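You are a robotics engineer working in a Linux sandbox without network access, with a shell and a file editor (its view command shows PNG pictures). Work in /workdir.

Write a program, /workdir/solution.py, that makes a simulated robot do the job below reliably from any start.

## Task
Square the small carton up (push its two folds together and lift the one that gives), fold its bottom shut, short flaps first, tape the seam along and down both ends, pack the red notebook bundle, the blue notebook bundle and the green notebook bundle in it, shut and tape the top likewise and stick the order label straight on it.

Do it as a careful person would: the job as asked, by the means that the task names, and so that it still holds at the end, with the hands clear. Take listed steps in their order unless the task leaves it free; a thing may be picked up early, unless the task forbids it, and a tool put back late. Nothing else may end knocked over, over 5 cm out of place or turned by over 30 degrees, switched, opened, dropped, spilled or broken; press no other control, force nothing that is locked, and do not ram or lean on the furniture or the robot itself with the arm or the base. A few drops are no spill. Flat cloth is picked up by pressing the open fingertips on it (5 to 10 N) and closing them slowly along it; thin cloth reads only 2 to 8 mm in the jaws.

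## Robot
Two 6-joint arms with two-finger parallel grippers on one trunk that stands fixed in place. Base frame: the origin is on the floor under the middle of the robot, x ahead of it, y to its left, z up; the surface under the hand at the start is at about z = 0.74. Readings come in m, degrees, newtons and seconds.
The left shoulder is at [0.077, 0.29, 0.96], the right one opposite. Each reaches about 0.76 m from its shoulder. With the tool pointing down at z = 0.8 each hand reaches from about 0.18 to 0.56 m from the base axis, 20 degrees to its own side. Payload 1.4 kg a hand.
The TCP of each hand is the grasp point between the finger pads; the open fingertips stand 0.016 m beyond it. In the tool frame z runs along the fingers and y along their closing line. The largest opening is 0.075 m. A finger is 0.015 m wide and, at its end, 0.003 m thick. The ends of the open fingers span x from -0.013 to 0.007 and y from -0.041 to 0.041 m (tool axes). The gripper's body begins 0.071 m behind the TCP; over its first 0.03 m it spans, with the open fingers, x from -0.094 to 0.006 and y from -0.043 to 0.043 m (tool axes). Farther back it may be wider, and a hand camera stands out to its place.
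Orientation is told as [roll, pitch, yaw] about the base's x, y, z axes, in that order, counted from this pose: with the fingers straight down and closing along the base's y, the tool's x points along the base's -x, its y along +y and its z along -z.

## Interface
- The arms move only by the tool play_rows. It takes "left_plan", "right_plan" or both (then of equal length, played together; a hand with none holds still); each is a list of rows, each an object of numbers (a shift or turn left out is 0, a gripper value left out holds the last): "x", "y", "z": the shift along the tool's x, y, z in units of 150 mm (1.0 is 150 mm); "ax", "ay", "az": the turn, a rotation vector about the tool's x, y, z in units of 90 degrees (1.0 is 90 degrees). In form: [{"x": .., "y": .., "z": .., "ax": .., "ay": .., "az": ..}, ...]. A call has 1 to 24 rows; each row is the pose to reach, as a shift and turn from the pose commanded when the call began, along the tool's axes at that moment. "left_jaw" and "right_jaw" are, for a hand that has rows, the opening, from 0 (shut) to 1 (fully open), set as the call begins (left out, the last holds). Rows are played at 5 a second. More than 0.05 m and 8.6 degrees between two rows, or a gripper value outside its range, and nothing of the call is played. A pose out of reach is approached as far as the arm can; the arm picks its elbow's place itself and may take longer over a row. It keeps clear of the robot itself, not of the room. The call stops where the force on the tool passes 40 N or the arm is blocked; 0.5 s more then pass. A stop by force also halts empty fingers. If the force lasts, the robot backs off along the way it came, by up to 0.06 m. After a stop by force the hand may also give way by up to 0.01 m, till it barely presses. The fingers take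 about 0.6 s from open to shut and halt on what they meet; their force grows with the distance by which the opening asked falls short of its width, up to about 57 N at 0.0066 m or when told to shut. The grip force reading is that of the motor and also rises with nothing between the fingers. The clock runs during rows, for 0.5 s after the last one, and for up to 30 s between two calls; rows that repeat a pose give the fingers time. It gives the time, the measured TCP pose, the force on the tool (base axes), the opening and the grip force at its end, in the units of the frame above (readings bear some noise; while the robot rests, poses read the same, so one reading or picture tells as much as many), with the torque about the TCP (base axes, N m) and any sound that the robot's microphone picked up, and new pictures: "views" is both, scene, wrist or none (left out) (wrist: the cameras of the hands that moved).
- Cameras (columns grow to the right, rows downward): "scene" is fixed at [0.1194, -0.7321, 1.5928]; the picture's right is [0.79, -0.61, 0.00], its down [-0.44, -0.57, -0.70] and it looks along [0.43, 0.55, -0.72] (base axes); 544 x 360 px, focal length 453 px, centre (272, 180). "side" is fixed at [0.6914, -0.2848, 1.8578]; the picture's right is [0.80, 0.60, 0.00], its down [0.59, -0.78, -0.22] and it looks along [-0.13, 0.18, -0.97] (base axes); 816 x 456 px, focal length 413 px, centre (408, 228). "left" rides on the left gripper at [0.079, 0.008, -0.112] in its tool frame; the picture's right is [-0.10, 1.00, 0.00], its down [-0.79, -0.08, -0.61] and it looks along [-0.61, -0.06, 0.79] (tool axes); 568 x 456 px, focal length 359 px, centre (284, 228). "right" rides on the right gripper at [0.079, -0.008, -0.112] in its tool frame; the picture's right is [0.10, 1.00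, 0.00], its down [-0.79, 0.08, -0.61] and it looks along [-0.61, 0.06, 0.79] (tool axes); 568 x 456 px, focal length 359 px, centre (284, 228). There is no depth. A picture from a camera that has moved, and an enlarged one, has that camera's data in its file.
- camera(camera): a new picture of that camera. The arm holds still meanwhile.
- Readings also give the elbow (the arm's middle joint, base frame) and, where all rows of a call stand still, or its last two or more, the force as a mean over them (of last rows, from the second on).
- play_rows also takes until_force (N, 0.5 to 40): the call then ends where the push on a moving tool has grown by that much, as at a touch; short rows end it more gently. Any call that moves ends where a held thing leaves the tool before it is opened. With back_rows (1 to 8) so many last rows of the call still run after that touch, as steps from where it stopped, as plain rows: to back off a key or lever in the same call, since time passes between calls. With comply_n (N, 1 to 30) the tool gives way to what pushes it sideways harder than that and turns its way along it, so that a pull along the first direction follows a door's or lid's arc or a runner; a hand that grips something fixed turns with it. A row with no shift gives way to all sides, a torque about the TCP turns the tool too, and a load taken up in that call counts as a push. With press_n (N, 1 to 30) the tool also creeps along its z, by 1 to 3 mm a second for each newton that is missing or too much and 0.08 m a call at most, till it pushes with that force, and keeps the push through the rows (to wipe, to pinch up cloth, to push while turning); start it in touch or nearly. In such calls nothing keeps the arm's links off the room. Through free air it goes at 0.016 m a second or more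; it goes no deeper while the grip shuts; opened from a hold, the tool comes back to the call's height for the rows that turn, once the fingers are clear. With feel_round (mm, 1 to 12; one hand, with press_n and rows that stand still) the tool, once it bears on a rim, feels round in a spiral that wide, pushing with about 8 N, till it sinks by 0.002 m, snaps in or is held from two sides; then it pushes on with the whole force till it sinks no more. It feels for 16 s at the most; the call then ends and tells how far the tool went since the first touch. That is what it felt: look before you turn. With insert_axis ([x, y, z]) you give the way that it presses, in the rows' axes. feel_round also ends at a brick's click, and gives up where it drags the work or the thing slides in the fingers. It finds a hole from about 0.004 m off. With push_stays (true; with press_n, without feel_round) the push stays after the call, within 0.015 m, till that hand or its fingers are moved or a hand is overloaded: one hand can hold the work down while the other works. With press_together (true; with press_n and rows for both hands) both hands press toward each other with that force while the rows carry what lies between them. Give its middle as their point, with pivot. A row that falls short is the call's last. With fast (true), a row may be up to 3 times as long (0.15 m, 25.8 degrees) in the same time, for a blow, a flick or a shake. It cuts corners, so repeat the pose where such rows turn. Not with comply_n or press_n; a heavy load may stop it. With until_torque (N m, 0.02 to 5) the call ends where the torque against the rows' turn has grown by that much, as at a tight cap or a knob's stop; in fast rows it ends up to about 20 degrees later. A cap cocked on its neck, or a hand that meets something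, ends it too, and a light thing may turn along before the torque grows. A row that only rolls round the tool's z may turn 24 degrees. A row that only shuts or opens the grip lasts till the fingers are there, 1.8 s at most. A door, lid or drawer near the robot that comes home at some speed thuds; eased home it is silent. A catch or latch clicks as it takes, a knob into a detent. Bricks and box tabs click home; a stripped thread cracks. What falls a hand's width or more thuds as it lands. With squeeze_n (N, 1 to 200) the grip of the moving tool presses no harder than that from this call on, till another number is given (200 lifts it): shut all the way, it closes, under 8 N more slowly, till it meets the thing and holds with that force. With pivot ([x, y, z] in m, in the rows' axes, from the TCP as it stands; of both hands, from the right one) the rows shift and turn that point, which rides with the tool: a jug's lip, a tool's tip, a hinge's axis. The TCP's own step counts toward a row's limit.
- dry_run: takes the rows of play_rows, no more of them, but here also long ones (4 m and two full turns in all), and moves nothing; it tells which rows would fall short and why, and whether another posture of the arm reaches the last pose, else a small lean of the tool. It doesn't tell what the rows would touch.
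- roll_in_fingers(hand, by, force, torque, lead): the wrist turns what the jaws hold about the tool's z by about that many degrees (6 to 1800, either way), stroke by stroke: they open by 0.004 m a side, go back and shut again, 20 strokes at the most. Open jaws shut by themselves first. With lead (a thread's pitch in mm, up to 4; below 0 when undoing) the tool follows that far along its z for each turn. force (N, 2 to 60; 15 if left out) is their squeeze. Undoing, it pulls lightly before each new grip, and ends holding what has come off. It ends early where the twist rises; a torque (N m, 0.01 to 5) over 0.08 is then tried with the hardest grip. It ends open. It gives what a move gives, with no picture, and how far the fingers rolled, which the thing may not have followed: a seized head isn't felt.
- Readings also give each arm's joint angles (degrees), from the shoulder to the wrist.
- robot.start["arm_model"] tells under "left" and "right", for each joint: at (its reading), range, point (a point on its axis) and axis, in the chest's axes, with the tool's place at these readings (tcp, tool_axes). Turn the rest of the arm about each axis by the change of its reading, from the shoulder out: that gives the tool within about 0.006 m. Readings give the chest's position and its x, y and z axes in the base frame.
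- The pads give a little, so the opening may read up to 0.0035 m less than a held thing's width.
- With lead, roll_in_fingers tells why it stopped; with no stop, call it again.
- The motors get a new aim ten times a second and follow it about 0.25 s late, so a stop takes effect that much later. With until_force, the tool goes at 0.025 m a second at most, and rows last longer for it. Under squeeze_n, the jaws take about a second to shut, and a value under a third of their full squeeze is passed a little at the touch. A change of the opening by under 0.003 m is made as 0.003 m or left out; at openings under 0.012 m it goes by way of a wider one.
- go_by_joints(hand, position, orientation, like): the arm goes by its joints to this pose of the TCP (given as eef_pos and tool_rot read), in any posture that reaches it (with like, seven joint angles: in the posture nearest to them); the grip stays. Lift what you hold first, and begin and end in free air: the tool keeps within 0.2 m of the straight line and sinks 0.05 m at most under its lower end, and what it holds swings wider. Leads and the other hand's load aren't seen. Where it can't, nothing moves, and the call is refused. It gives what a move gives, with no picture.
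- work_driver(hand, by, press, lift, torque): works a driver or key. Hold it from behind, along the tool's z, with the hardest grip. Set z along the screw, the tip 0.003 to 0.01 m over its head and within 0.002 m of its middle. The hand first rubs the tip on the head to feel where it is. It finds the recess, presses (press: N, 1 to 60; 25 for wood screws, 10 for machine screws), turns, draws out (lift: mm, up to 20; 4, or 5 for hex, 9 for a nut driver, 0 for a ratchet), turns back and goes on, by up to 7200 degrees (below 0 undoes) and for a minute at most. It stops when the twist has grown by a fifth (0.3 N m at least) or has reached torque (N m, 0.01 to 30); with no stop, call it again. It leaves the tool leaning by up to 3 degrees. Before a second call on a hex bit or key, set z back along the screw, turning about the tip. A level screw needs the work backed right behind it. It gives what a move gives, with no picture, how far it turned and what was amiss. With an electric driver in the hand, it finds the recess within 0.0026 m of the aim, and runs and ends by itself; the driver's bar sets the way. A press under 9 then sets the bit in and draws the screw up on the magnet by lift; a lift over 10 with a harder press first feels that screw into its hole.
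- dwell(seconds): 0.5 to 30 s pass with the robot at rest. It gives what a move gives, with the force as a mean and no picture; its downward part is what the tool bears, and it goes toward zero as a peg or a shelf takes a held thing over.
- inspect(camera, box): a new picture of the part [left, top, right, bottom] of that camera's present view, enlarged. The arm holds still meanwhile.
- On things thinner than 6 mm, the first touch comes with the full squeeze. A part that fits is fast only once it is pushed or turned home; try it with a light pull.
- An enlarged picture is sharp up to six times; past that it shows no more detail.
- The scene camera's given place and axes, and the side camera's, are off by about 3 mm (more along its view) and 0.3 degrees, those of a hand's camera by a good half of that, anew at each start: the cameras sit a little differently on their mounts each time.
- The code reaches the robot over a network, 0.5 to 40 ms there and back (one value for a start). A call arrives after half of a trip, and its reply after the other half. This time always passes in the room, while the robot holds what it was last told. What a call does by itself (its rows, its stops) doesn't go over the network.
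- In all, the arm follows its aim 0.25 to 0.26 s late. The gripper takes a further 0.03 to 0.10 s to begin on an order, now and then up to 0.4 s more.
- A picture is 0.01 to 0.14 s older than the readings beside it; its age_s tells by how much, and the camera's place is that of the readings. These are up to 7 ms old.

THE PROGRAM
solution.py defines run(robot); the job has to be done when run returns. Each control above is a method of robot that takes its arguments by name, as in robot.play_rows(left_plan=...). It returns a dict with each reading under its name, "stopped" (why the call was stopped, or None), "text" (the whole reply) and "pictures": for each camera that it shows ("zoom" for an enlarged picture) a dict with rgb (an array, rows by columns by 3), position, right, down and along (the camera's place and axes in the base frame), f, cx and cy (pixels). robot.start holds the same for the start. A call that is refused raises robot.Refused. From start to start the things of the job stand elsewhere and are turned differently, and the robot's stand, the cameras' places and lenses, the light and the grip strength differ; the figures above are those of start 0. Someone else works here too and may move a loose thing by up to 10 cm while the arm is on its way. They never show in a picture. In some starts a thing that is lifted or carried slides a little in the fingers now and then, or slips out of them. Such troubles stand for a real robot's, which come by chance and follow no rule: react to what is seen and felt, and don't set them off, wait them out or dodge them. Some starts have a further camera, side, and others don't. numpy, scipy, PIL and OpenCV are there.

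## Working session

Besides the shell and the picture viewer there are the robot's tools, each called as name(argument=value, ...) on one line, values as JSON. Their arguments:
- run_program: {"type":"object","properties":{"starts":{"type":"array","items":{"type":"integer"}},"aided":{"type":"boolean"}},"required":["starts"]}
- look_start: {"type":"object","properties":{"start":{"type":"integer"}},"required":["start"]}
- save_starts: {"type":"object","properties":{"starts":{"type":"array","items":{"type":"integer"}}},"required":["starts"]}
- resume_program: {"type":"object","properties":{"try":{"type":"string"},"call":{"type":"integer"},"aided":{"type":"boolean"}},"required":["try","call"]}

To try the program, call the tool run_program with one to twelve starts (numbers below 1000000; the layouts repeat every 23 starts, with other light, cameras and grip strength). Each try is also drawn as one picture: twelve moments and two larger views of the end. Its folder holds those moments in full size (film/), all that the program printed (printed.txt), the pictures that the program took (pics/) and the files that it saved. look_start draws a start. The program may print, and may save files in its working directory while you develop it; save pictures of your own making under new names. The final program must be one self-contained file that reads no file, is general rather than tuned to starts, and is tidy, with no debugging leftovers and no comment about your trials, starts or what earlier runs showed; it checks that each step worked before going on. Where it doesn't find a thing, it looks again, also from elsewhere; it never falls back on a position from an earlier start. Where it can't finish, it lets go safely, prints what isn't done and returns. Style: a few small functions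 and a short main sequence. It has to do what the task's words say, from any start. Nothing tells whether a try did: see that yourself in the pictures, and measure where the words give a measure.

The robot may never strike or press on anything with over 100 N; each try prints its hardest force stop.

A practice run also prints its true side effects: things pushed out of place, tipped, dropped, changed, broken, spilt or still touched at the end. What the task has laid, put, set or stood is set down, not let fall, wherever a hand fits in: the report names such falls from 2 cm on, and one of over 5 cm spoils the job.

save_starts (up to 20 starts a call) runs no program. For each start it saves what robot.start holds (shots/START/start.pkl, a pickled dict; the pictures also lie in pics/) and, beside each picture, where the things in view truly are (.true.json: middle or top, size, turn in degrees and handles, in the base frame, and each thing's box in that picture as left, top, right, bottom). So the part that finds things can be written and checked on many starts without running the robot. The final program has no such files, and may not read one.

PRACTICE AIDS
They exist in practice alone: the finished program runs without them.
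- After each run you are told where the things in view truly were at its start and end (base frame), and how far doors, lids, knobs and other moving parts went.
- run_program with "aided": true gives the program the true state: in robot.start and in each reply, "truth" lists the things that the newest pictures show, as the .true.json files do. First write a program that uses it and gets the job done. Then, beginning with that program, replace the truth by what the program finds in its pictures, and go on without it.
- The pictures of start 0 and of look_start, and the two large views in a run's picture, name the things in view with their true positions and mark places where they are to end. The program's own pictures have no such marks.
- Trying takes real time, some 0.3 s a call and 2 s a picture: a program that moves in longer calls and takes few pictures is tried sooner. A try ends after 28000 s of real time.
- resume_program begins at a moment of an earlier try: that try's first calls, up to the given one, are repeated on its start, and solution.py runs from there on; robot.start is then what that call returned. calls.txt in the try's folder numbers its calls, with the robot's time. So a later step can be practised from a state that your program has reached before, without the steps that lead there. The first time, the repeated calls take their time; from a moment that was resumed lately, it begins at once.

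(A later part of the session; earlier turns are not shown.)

View /tmp/a.png

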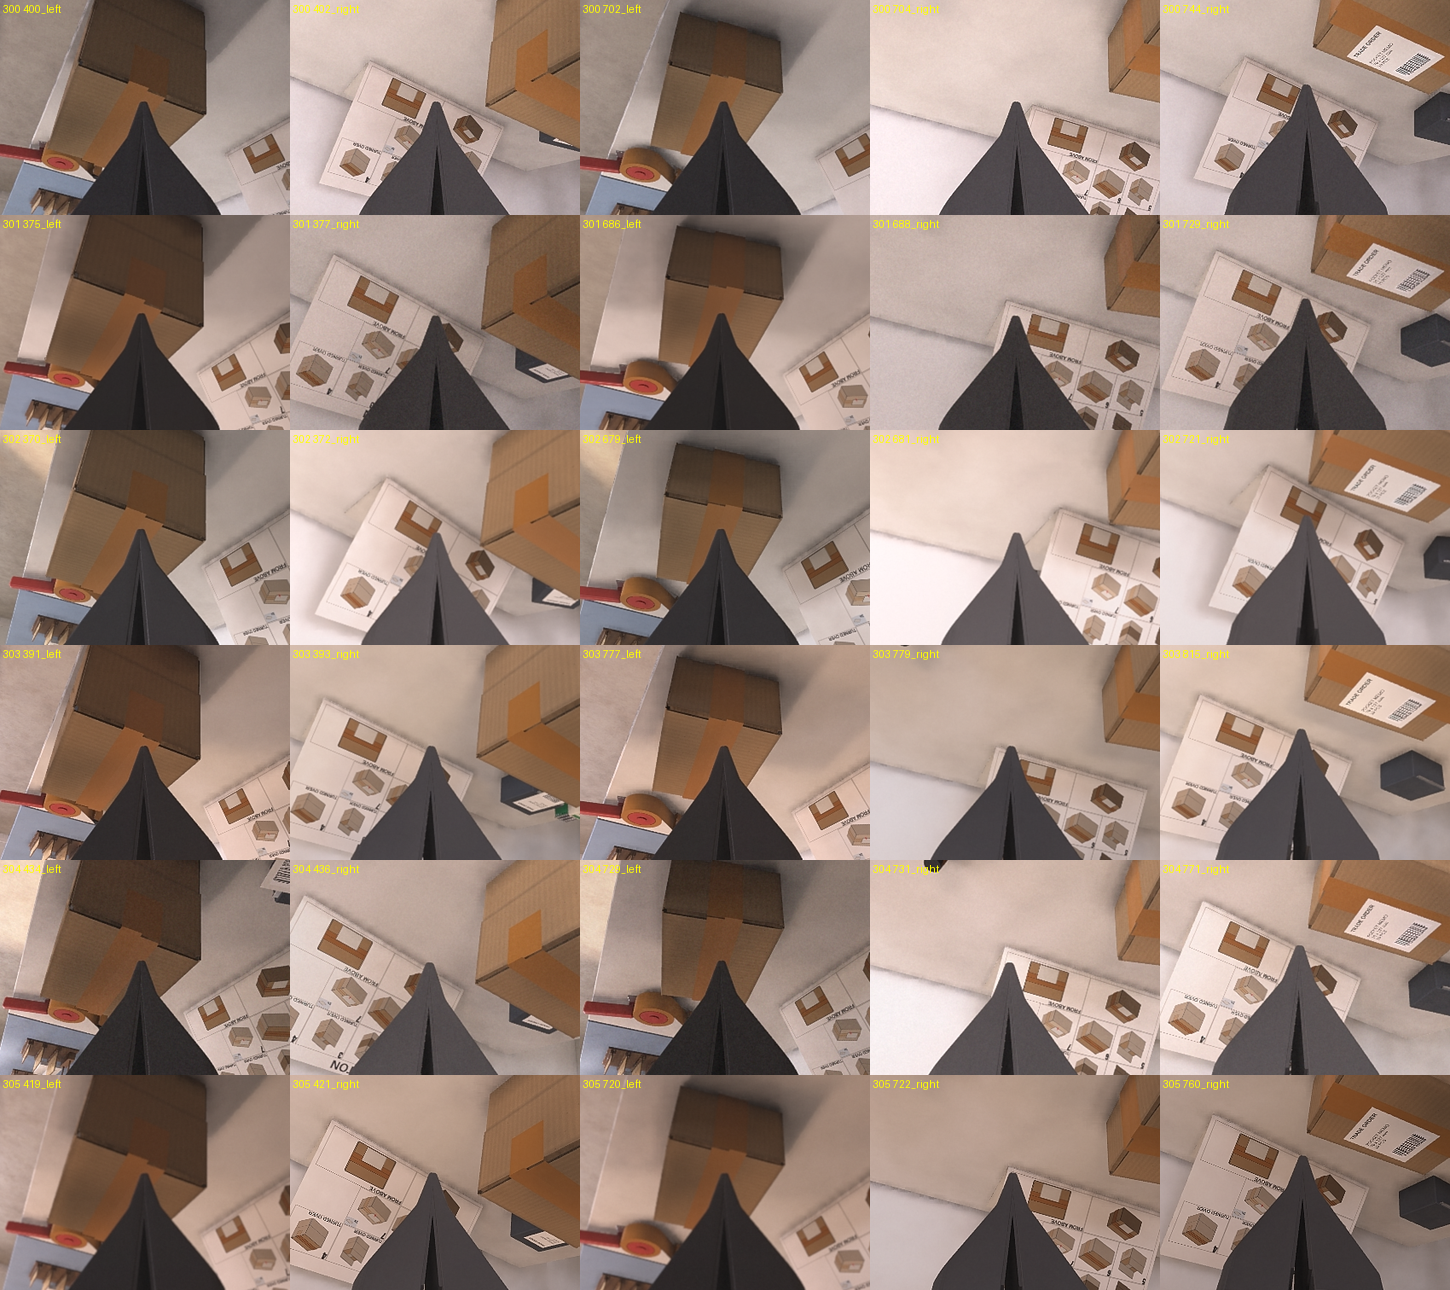

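View /tmp/b.png

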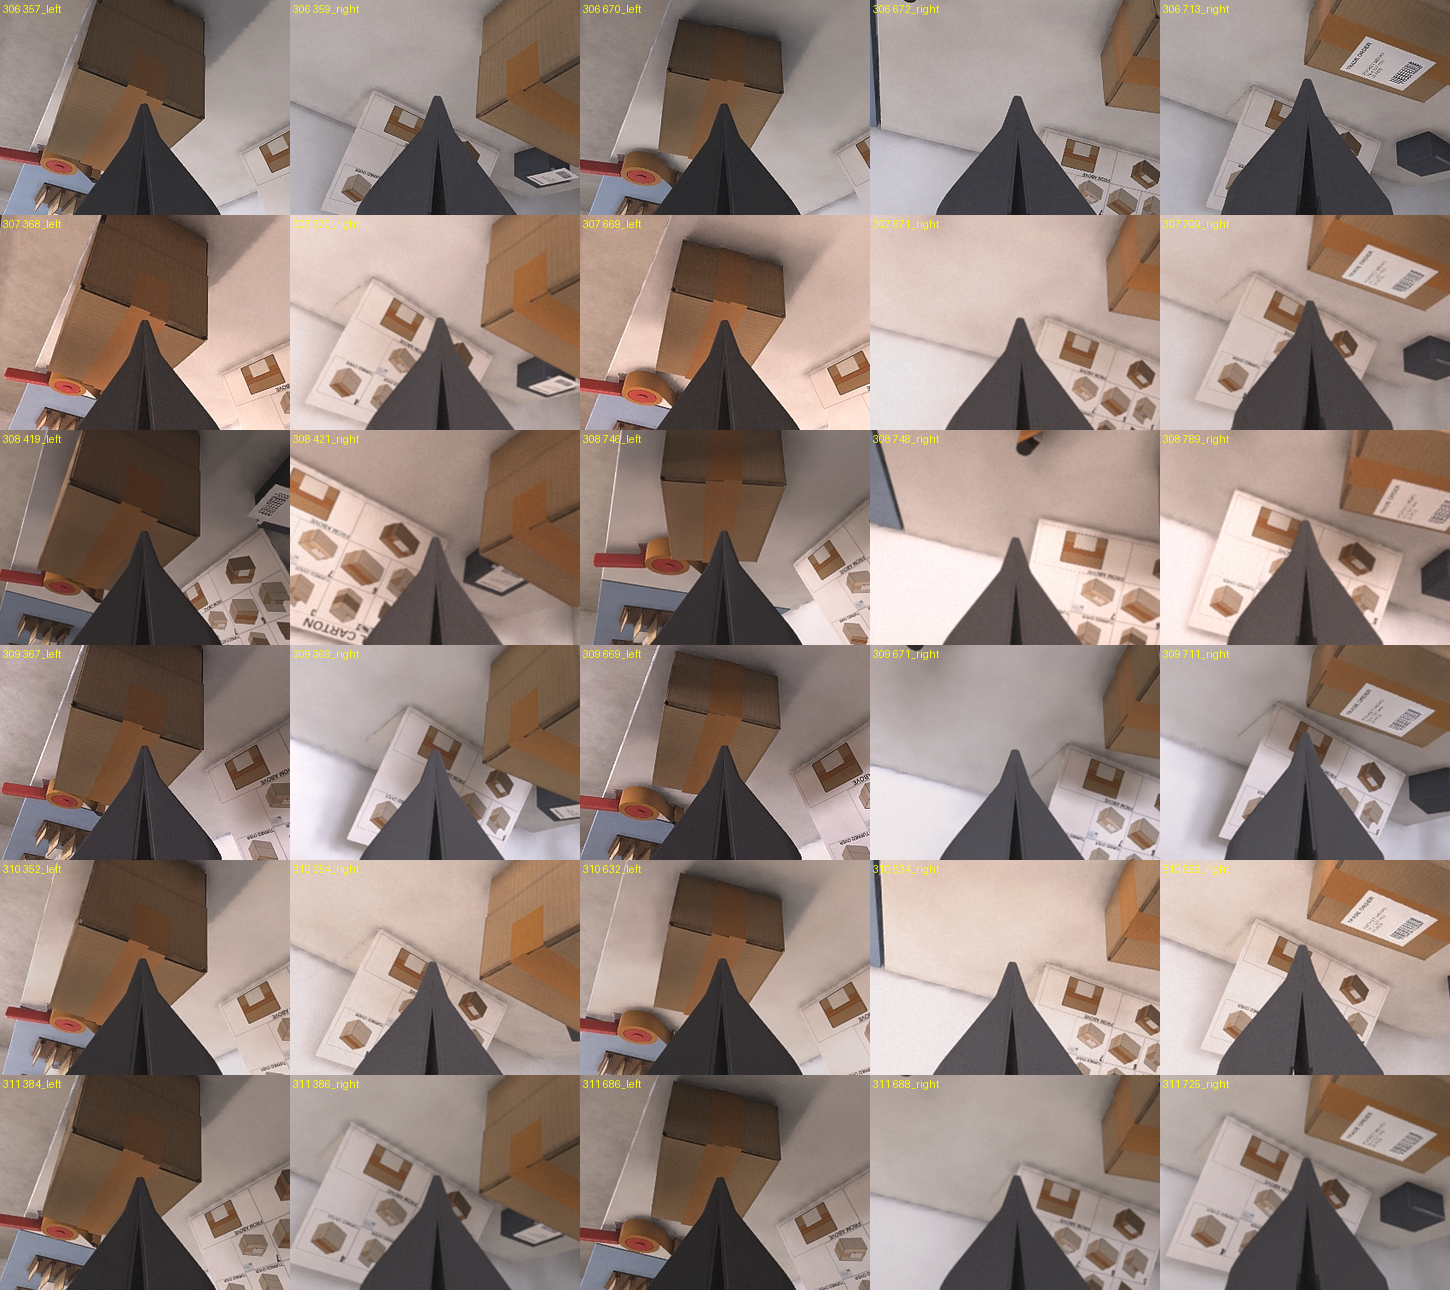

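```bash
cd /workdir; python3 - <<'E'
from PIL import Image
a=Image.open('/workdir/runs/100_start300/pics/402_right.png').convert('RGB').crop((120,110,400,360)).rotate(205,Image.BICUBIC,expand=True)
b=Image.open('/workdir/runs/100_start300/pics/771_right.png').convert('RGB').crop((280,190,568,420)).rotate(185,Image.BICUBIC,expand=True)
M=Image.new('RGB',(1400,700)); M.paste(a.resize((a.width*2,a.height*2),Image.LANCZOS),(0,0)); M.paste(b.resize((b.width*2,b.height*2),Image.LANCZOS),(740,0)); M.save('/tmp/p.png')
E
ls pics | head -30
```

```text
(no output)
```

View /tmp/p.png

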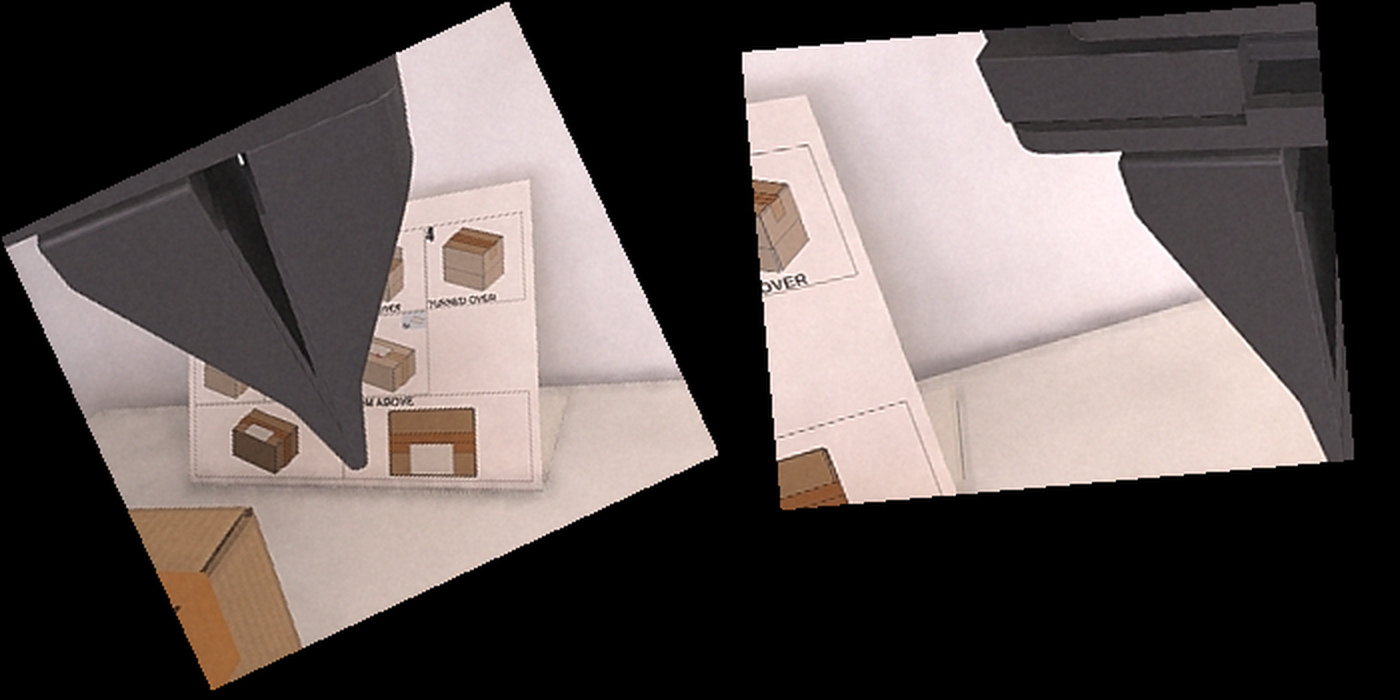

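run_program(starts=[312,313,314,315,316,317,318,319,320,321,322])

```text
start 312: the program ran to its end; ended at 1079 s after 709 calls; force stops 0; side effects: none; picture: runs/101_start312/film.png
truly, at the start (base frame, m): notebook bundle middle [0.404, -0.04, 0.786], turned 101.0 degrees; small carton inside top [0.517, -0.233, 0.823], turned -118.0 degrees; notebook bundle middle [0.381, 0.168, 0.786], turned 29.0 degrees; notebook bundle middle [0.56, 0.165, 0.786], turned 116.0 degrees; order label middle [0.586, -0.006, 0.815], turned -63.0 degrees; small carton front bottom flap middle [0.476, -0.211, 0.742], turned to 0.0 degrees (shut 90.0, open 0.0); small carton left bottom flap middle [0.493, -0.186, 0.748], turned to 0.0 degrees (shut 90.0, open 0.0); small carton back bottom flap middle [0.401, -0.352, 0.751], turned to 0.0 degrees (shut 90.0, open 0.0); small carton right bottom flap middle [0.39, -0.381, 0.745], turned to -0.0 degrees (shut 90.0, open 0.0); small carton left wall middle [0.575, -0.229, 0.748], turned to 2.0 degrees (shut 90.0, open 0.0); small carton back wall middle [0.486, -0.397, 0.751], turned to 178.0 degrees (shut 90.0, open 0.0); label feeder middle [0.61, 0.005, 0.777], turned -63.0 degrees
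truly, at the end (base frame, m): small carton middle [0.49, -0.317, 0.797], turned -78.0 degrees; notebook bundle middle [0.415, -0.385, 0.793], turned 102.0 degrees; small carton inside top [0.41, -0.335, 0.748], turned -78.0 degrees; notebook bundle middle [0.405, -0.332, 0.79], turned 104.0 degrees; notebook bundle middle [0.396, -0.283, 0.793], turned 101.0 degrees; order label middle [0.44, -0.327, 0.855], turned -170.0 degrees; small carton back top flap middle [0.37, -0.347, 0.853], turned to 90.2 degrees (shut 90.0, open 0.0); small carton right top flap middle [0.424, -0.407, 0.849], turned to 89.9 degrees (shut 90.0, open 0.0); small carton front top flap middle [0.45, -0.326, 0.853], turned to 90.2 degrees (shut 90.0, open 0.0); small carton back wall middle [0.331, -0.356, 0.797], turned to 91.5 degrees (shut 90.0, open 0.0); small carton right wall middle [0.434, -0.446, 0.797], turned to 88.5 degrees (shut 90.0, open 0.0); small carton left top flap middle [0.396, -0.267, 0.849], turned to 89.9 degrees (shut 90.0, open 0.0); small carton back bottom flap middle [0.37, -0.347, 0.742], turned to 90.0 degrees (shut 90.0, open 0.0); small carton left wall middle [0.387, -0.227, 0.797], turned to 88.5 degrees (shut 90.0, open 0.0); parts bin middle [0.27, 0.54, 1.093], turned 0.0 degrees; small carton front bottom flap middle [0.45, -0.326, 0.742], turned to 90.0 degrees (shut 90.0, open 0.0)
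truly, parts that move: small carton front bottom flap turns from 90 (shut) to 0 (open) degrees: 0 at the start, 0 to 90.3 on the way, 90 at the end; small carton left bottom flap turns from 90 (shut) to 0 (open) degrees: 0 at the start, 0 to 117.8 on the way, 89.7 at the end; small carton back bottom flap turns from 90 (shut) to 0 (open) degrees: 0 at the start, 0 to 90.3 on the way, 90 at the end; small carton right bottom flap turns from 90 (shut) to 0 (open) degrees: -0 at the start, -0.1 to 117.5 on the way, 89.7 at the end; small carton left wall turns from 90 (shut) to 0 (open) degrees: 2 at the start, 2 to 135 on the way, 88.5 at the end; small carton back wall turns from 90 (shut) to 0 (open) degrees: 178 at the start, 45 to 178 on the way, 91.5 at the end; small carton back top flap turns from 90 (shut) to 0 (open) degrees: 0 at the start, -4.8 to 90.3 on the way, 90.2 at the end; small carton front top flap turns from 90 (shut) to 0 (open) degrees: 0 at the start, -1 to 90.3 on the way, 90.2 at the end
The carton is packed, taped and labelled.

start 313: the program ran to its end; ended at 1132 s after 746 calls; force stops 0; side effects: none; picture: runs/101_start313/film.png
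truly, at the start (base frame, m): small carton middle [0.506, -0.133, 0.742], turned -69.0 degrees; notebook bundle middle [0.481, 0.057, 0.786], turned -80.0 degrees; small carton inside top [0.46, -0.15, 0.823], turned -69.0 degrees; notebook bundle middle [0.51, 0.154, 0.786], turned -96.0 degrees; notebook bundle middle [0.504, 0.302, 0.786], turned 67.0 degrees; order label middle [0.777, 0.134, 0.815], turned -112.0 degrees; small carton left bottom flap middle [0.409, -0.137, 0.748], turned to 0.0 degrees (shut 90.0, open 0.0); small carton front bottom flap middle [0.416, -0.167, 0.742], turned to 0.0 degrees (shut 90.0, open 0.0); small carton left wall middle [0.495, -0.104, 0.748], turned to 2.0 degrees (shut 90.0, open 0.0); small carton left top flap middle [0.582, -0.072, 0.748], turned to 0.0 degrees (shut 90.0, open 0.0); small carton back bottom flap middle [0.473, -0.316, 0.751], turned to 0.0 degrees (shut 90.0, open 0.0); small carton front top flap middle [0.596, -0.098, 0.742], turned to 0.0 degrees (shut 90.0, open 0.0)
truly, at the end (base frame, m): small carton middle [0.554, -0.223, 0.797], turned -74.0 degrees; notebook bundle middle [0.493, -0.3, 0.793], turned -73.0 degrees; small carton inside top [0.476, -0.245, 0.748], turned -74.0 degrees; notebook bundle middle [0.47, -0.246, 0.79], turned -73.0 degrees; notebook bundle middle [0.457, -0.192, 0.793], turned 105.0 degrees; order label middle [0.511, -0.243, 0.855], turned -165.0 degrees; small carton right top flap middle [0.494, -0.315, 0.849], turned to 89.9 degrees (shut 90.0, open 0.0); small carton back top flap middle [0.437, -0.26, 0.853], turned to 90.2 degrees (shut 90.0, open 0.0); small carton back wall middle [0.398, -0.271, 0.797], turned to 91.6 degrees (shut 90.0, open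 0.0); small carton right wall middle [0.506, -0.354, 0.797], turned to 88.4 degrees (shut 90.0, open 0.0); small carton front top flap middle [0.515, -0.234, 0.853], turned to 90.2 degrees (shut 90.0, open 0.0); small carton left top flap middle [0.458, -0.178, 0.849], turned to 89.9 degrees (shut 90.0, open 0.0); small carton back bottom flap middle [0.437, -0.26, 0.742], turned to 90.0 degrees (shut 90.0, open 0.0); small carton left wall middle [0.446, -0.139, 0.797], turned to 88.4 degrees (shut 90.0, open 0.0); small carton front bottom flap middle [0.515, -0.234, 0.742], turned to 90.0 degrees (shut 90.0, open 0.0); small carton left bottom flap middle [0.458, -0.178, 0.745], turned to 89.7 degrees (shut 90.0, open 0.0)
truly, parts that move: small carton left bottom flap turns from 90 (shut) to 0 (open) degrees: 0 at the start, 0 to 117.9 on the way, 89.7 at the end; small carton front bottom flap turns from 90 (shut) to 0 (open) degrees: 0 at the start, 0 to 90.3 on the way, 90 at the end; small carton left wall turns from 90 (shut) to 0 (open) degrees: 2 at the start, 2 to 135 on the way, 88.4 at the end; small carton left top flap turns from 90 (shut) to 0 (open) degrees: 0 at the start, 0 to 95.6 on the way, 89.9 at the end; small carton back bottom flap turns from 90 (shut) to 0 (open) degrees: 0 at the start, 0 to 90.3 on the way, 90 at the end; small carton front top flap turns from 90 (shut) to 0 (open) degrees: 0 at the start, 0 to 90.3 on the way, 90.2 at the end; small carton back wall turns from 90 (shut) to 0 (open) degrees: 178 at the start, 45 to 178 on the way, 91.6 at the end; small carton back top flap turns from 90 (shut) to 0 (open) degrees: 0 at the start, -3.8 to 90.3 on the way, 90.2 at the end
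The carton is packed, taped and labelled.

start 314: the program ran to its end; ended at 1125 s after 731 calls; force stops 0; side effects: none; picture: runs/101_start314/film.png
truly, at the start (base frame, m): small carton middle [0.435, -0.195, 0.742], turned -90.0 degrees; notebook bundle middle [0.399, -0.031, 0.786], turned 77.0 degrees; small carton inside top [0.385, -0.195, 0.823], turned -90.0 degrees; notebook bundle middle [0.405, 0.082, 0.786], turned -90.0 degrees; notebook bundle middle [0.377, 0.184, 0.786], turned 104.0 degrees; order label middle [0.59, 0.05, 0.815], turned -90.0 degrees; small carton left bottom flap middle [0.343, -0.165, 0.748], turned to 0.0 degrees (shut 90.0, open 0.0); small carton front bottom flap middle [0.339, -0.195, 0.742], turned to 0.0 degrees (shut 90.0, open 0.0); small carton left wall middle [0.435, -0.165, 0.748], turned to 2.0 degrees (shut 90.0, open 0.0); small carton back bottom flap middle [0.339, -0.355, 0.751], turned to 0.0 degrees (shut 90.0, open 0.0); small carton left top flap middle [0.527, -0.165, 0.748], turned to 0.0 degrees (shut 90.0, open 0.0); small carton front top flap middle [0.531, -0.195, 0.742], turned to 0.0 degrees (shut 90.0, open 0.0); small carton back wall middle [0.435, -0.355, 0.751], turned to 178.0 degrees (shut 90.0, open 0.0); small carton right bottom flap middle [0.342, -0.385, 0.745], turned to -0.0 degrees (shut 90.0, open 0.0); small carton right wall middle [0.435, -0.385, 0.745], turned to 2.0 degrees (shut 90.0, open 0.0); small carton back top flap middle [0.531, -0.355, 0.751], turned to 0.0 degrees (shut 90.0, open 0.0)
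truly, at the end (base frame, m): small carton middle [0.489, -0.217, 0.797], turned -72.0 degrees; notebook bundle middle [0.43, -0.296, 0.793], turned 106.0 degrees; small carton inside top [0.412, -0.243, 0.748], turned -72.0 degrees; notebook bundle middle [0.411, -0.248, 0.79], turned -69.0 degrees; notebook bundle middle [0.395, -0.196, 0.793], turned 106.0 degrees; order label middle [0.437, -0.236, 0.855], turned -164.0 degrees; small carton right top flap middle [0.434, -0.313, 0.849], turned to 89.8 degrees (shut 90.0, open 0.0); small carton back top flap middle [0.374, -0.26, 0.853], turned to 90.0 degrees (shut 90.0, open 0.0); small carton right wall middle [0.448, -0.351, 0.797], turned to 88.4 degrees (shut 90.0, open 0.0); small carton back wall middle [0.336, -0.273, 0.797], turned to 91.6 degrees (shut 90.0, open 0.0); small carton front top flap middle [0.451, -0.23, 0.853], turned to 90.0 degrees (shut 90.0, open 0.0); small carton left top flap middle [0.391, -0.177, 0.849], turned to 89.8 degrees (shut 90.0, open 0.0); small carton back bottom flap middle [0.374, -0.26, 0.742], turned to 90.0 degrees (shut 90.0, open 0.0); red tape gun middle [0.47, -0.613, 0.769], turned 11.0 degrees; small carton front bottom flap middle [0.451, -0.23, 0.742], turned to 90.0 degrees (shut 90.0, open 0.0); parts bin middle [0.22, 0.59, 1.093], turned 0.0 degrees
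truly, parts that move: small carton left bottom flap turns from 90 (shut) to 0 (open) degrees: 0 at the start, 0 to 116.2 on the way, 89.7 at the end; small carton front bottom flap turns from 90 (shut) to 0 (open) degrees: 0 at the start, 0 to 90.3 on the way, 90 at the end; small carton left wall turns from 90 (shut) to 0 (open) degrees: 2 at the start, 2 to 135 on the way, 88.4 at the end; small carton back bottom flap turns from 90 (shut) to 0 (open) degrees: 0 at the start, 0 to 90.3 on the way, 90 at the end; small carton left top flap turns from 90 (shut) to 0 (open) degrees: 0 at the start, 0 to 95.5 on the way, 89.8 at the end; small carton front top flap turns from 90 (shut) to 0 (open) degrees: 0 at the start, -0.1 to 90.3 on the way, 90 at the end; small carton back wall turns from 90 (shut) to 0 (open) degrees: 178 at the start, 45 to 178 on the way, 91.6 at the end; small carton right bottom flap turns from 90 (shut) to 0 (open) degrees: -0 at the start, -0 to 114.9 on the way, 89.7 at the end
The carton is packed, taped and labelled.

start 315: the program ran to its end; ended at 1035 s after 675 calls; force stops 0; side effects: none; picture: runs/101_start315/film.png
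truly, at the start (base frame, m): notebook bundle middle [0.428, 0.045, 0.786], turned -137.0 degrees; small carton inside top [0.458, -0.169, 0.823], turned -122.0 degrees; notebook bundle middle [0.328, 0.266, 0.786], turned 31.0 degrees; notebook bundle middle [0.54, 0.195, 0.786], turned -73.0 degrees; order label middle [0.587, 0.069, 0.815], turned -84.0 degrees; small carton front bottom flap middle [0.419, -0.144, 0.742], turned to 0.0 degrees (shut 90.0, open 0.0); small carton left bottom flap middle [0.438, -0.121, 0.748], turned to 0.0 degrees (shut 90.0, open 0.0); small carton back bottom flap middle [0.334, -0.28, 0.751], turned to 0.0 degrees (shut 90.0, open 0.0); small carton right bottom flap middle [0.321, -0.307, 0.745], turned to -0.0 degrees (shut 90.0, open 0.0); small carton left wall middle [0.516, -0.17, 0.748], turned to 2.0 degrees (shut 90.0, open 0.0); small carton back wall middle [0.416, -0.331, 0.751], turned to 178.0 degrees (shut 90.0, open 0.0); small carton right wall middle [0.4, -0.356, 0.745], turned to 2.0 degrees (shut 90.0, open 0.0); small carton left top flap middle [0.595, -0.219, 0.748], turned to 0.0 degrees (shut 90.0, open 0.0); small carton front top flap middle [0.582, -0.246, 0.742], turned to 0.0 degrees (shut 90.0, open 0.0); small carton back top flap middle [0.497, -0.382, 0.751], turned to 0.0 degrees (shut 90.0, open 0.0); small carton right top flap middle [0.478, -0.405, 0.745], turned to -0.0 degrees (shut 90.0, open 0.0)
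truly, at the end (base frame, m): small carton middle [0.493, -0.225, 0.797], turned -78.0 degrees; notebook bundle middle [0.418, -0.292, 0.793], turned -80.0 degrees; notebook bundle middle [0.405, -0.238, 0.79], turned 102.0 degrees; notebook bundle middle [0.395, -0.186, 0.793], turned -79.0 degrees; order label middle [0.445, -0.233, 0.855], turned -170.0 degrees; small carton right top flap middle [0.427, -0.313, 0.849], turned to 89.9 degrees (shut 90.0, open 0.0); small carton back top flap middle [0.374, -0.254, 0.853], turned to 90.2 degrees (shut 90.0, open 0.0); small carton right wall middle [0.436, -0.353, 0.797], turned to 88.3 degrees (shut 90.0, open 0.0); small carton back wall middle [0.334, -0.262, 0.797], turned to 91.7 degrees (shut 90.0, open 0.0); small carton front top flap middle [0.453, -0.233, 0.853], turned to 90.2 degrees (shut 90.0, open 0.0); red tape gun middle [0.443, -0.563, 0.769], turned 11.0 degrees; small carton left top flap middle [0.4, -0.173, 0.849], turned to 89.9 degrees (shut 90.0, open 0.0); small carton back bottom flap middle [0.374, -0.254, 0.742], turned to 90.0 degrees (shut 90.0, open 0.0); small carton front bottom flap middle [0.453, -0.233, 0.742], turned to 90.0 degrees (shut 90.0, open 0.0); small carton left wall middle [0.391, -0.134, 0.797], turned to 88.3 degrees (shut 90.0, open 0.0); small carton left bottom flap middle [0.4, -0.173, 0.745], turned to 89.7 degrees (shut 90.0, open 0.0)
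truly, parts that move: small carton front bottom flap turns from 90 (shut) to 0 (open) degrees: 0 at the start, 0 to 90.3 on the way, 90 at the end; small carton left bottom flap turns from 90 (shut) to 0 (open) degrees: 0 at the start, -0.1 to 117.7 on the way, 89.7 at the end; small carton back bottom flap turns from 90 (shut) to 0 (open) degrees: 0 at the start, 0 to 90.3 on the way, 90 at the end; small carton right bottom flap turns from 90 (shut) to 0 (open) degrees: -0 at the start, -0 to 116.1 on the way, 89.7 at the end; small carton left wall turns from 90 (shut) to 0 (open) degrees: 2 at the start, 2 to 135 on the way, 88.3 at the end; small carton back wall turns from 90 (shut) to 0 (open) degrees: 178 at the start, 45 to 178 on the way, 91.7 at the end; small carton right wall turns from 90 (shut) to 0 (open) degrees: 2 at the start, 2 to 135 on the way, 88.3 at the end; small carton left top flap turns from 90 (shut) to 0 (open) degrees: 0 at the start, -1.5 to 95.8 on the way, 89.9 at the end
The carton is packed, taped and labelled.

start 316: the program ran to its end; ended at 1185 s after 764 calls; force stops 1, the hardest at 43 N; side effects: none; picture: runs/101_start316/film.png
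truly, at the start (base frame, m): notebook bundle middle [0.514, -0.004, 0.786], turned 71.0 degrees; small carton inside top [0.475, -0.185, 0.823], turned -90.0 degrees; notebook bundle middle [0.384, 0.102, 0.786], turned -72.0 degrees; notebook bundle middle [0.603, 0.188, 0.786], turned -73.0 degrees; order label middle [0.666, 0.021, 0.815], turned -73.0 degrees; small carton left bottom flap middle [0.432, -0.154, 0.748], turned to 0.0 degrees (shut 90.0, open 0.0); small carton front bottom flap middle [0.428, -0.185, 0.742], turned to 0.0 degrees (shut 90.0, open 0.0); small carton back bottom flap middle [0.428, -0.344, 0.751], turned to 0.0 degrees (shut 90.0, open 0.0); small carton left wall middle [0.524, -0.155, 0.748], turned to 2.0 degrees (shut 90.0, open 0.0); small carton back wall middle [0.524, -0.345, 0.751], turned to 178.0 degrees (shut 90.0, open 0.0); small carton left top flap middle [0.617, -0.155, 0.748], turned to 0.0 degrees (shut 90.0, open 0.0); small carton front top flap middle [0.62, -0.185, 0.742], turned to 0.0 degrees (shut 90.0, open 0.0); small carton back top flap middle [0.62, -0.345, 0.751], turned to 0.0 degrees (shut 90.0, open 0.0)
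truly, at the end (base frame, m): small carton middle [0.486, -0.272, 0.797], turned -73.0 degrees; notebook bundle middle [0.431, -0.346, 0.793], turned 107.0 degrees; small carton inside top [0.408, -0.296, 0.748], turned -73.0 degrees; notebook bundle middle [0.407, -0.296, 0.79], turned -71.0 degrees; notebook bundle middle [0.379, -0.247, 0.793], turned -73.0 degrees; order label middle [0.444, -0.28, 0.855], turned -164.0 degrees; small carton right top flap middle [0.428, -0.366, 0.849], turned to 89.9 degrees (shut 90.0, open 0.0); small carton back top flap middle [0.37, -0.312, 0.853], turned to 90.1 degrees (shut 90.0, open 0.0); small carton right wall middle [0.441, -0.405, 0.797], turned to 88.4 degrees (shut 90.0, open 0.0); small carton back wall middle [0.331, -0.324, 0.797], turned to 91.6 degrees (shut 90.0, open 0.0); small carton front top flap middle [0.447, -0.284, 0.853], turned to 90.2 degrees (shut 90.0, open 0.0); small carton left top flap middle [0.389, -0.229, 0.849], turned to 89.9 degrees (shut 90.0, open 0.0); small carton back bottom flap middle [0.37, -0.312, 0.742], turned to 90.0 degrees (shut 90.0, open 0.0); small carton left wall middle [0.376, -0.191, 0.797], turned to 88.4 degrees (shut 90.0, open 0.0); small carton front bottom flap middle [0.447, -0.284, 0.742], turned to 90.0 degrees (shut 90.0, open 0.0); small carton left bottom flap middle [0.389, -0.229, 0.745], turned to 89.7 degrees (shut 90.0, open 0.0)
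truly, parts that move: small carton left bottom flap turns from 90 (shut) to 0 (open) degrees: 0 at the start, 0 to 118.1 on the way, 89.7 at the end; small carton front bottom flap turns from 90 (shut) to 0 (open) degrees: 0 at the start, -0.1 to 90.3 on the way, 90 at the end; small carton back bottom flap turns from 90 (shut) to 0 (open) degrees: 0 at the start, 0 to 90.3 on the way, 90 at the end; small carton left wall turns from 90 (shut) to 0 (open) degrees: 2 at the start, 2 to 135 on the way, 88.4 at the end; small carton back wall turns from 90 (shut) to 0 (open) degrees: 178 at the start, 45 to 178 on the way, 91.6 at the end; small carton left top flap turns from 90 (shut) to 0 (open) degrees: 0 at the start, -1.3 to 95.7 on the way, 89.9 at the end; small carton front top flap turns from 90 (shut) to 0 (open) degrees: 0 at the start, -0.5 to 90.3 on the way, 90.2 at the end; small carton back top flap turns from 90 (shut) to 0 (open) degrees: 0 at the start, -4.7 to 90.3 on the way, 90.1 at the end
The carton is packed, taped and labelled.

start 317: the program ran to its end; ended at 1036 s after 667 calls; force stops 0; side effects: none; picture: runs/101_start317/film.png
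truly, at the start (base frame, m): small carton middle [0.37, -0.079, 0.742], turned -97.0 degrees; notebook bundle middle [0.525, 0.337, 0.786], turned -83.0 degrees; small carton inside top [0.32, -0.073, 0.823], turned -97.0 degrees; notebook bundle middle [0.405, 0.162, 0.786], turned -46.0 degrees; notebook bundle middle [0.361, 0.327, 0.786], turned -76.0 degrees; order label middle [0.625, 0.206, 0.815], turned -98.0 degrees; small carton left bottom flap middle [0.281, -0.038, 0.748], turned to 0.0 degrees (shut 90.0, open 0.0); small carton front bottom flap middle [0.274, -0.068, 0.742], turned to 0.0 degrees (shut 90.0, open 0.0); small carton left wall middle [0.373, -0.049, 0.748], turned to 2.0 degrees (shut 90.0, open 0.0); small carton left top flap middle [0.465, -0.06, 0.748], turned to 0.0 degrees (shut 90.0, open 0.0); small carton back bottom flap middle [0.255, -0.227, 0.751], turned to 0.0 degrees (shut 90.0, open 0.0); small carton front top flap middle [0.465, -0.09, 0.742], turned to 0.0 degrees (shut 90.0, open 0.0); small carton back wall middle [0.351, -0.238, 0.751], turned to 178.0 degrees (shut 90.0, open 0.0); small carton right bottom flap middle [0.256, -0.257, 0.745], turned to -0.0 degrees (shut 90.0, open 0.0); small carton right wall middle [0.348, -0.268, 0.745], turned to 2.0 degrees (shut 90.0, open 0.0); small carton back top flap middle [0.447, -0.249, 0.751], turned to 0.0 degrees (shut 90.0, open 0.0)
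truly, at the end (base frame, m): small carton middle [0.494, -0.22, 0.797], turned -79.0 degrees; notebook bundle middle [0.42, -0.286, 0.793], turned -81.0 degrees; small carton inside top [0.414, -0.235, 0.748], turned -79.0 degrees; notebook bundle middle [0.407, -0.232, 0.79], turned -79.0 degrees; notebook bundle middle [0.395, -0.18, 0.793], turned -80.0 degrees; order label middle [0.444, -0.226, 0.855], turned -169.0 degrees; small carton right top flap middle [0.427, -0.308, 0.849], turned to 89.9 degrees (shut 90.0, open 0.0); small carton back top flap middle [0.374, -0.247, 0.853], turned to 90.2 degrees (shut 90.0, open 0.0); small carton right wall middle [0.435, -0.347, 0.797], turned to 88.4 degrees (shut 90.0, open 0.0); small carton back wall middle [0.335, -0.255, 0.797], turned to 91.6 degrees (shut 90.0, open 0.0); small carton front top flap middle [0.454, -0.228, 0.853], turned to 90.2 degrees (shut 90.0, open 0.0); small carton left top flap middle [0.402, -0.167, 0.849], turned to 89.9 degrees (shut 90.0, open 0.0); red tape gun middle [0.512, -0.413, 0.769], turned 11.0 degrees; small carton back bottom flap middle [0.374, -0.247, 0.742], turned to 90.0 degrees (shut 90.0, open 0.0); small carton front bottom flap middle [0.454, -0.228, 0.742], turned to 90.0 degrees (shut 90.0, open 0.0); small carton left wall middle [0.393, -0.128, 0.797], turned to 88.4 degrees (shut 90.0, open 0.0)
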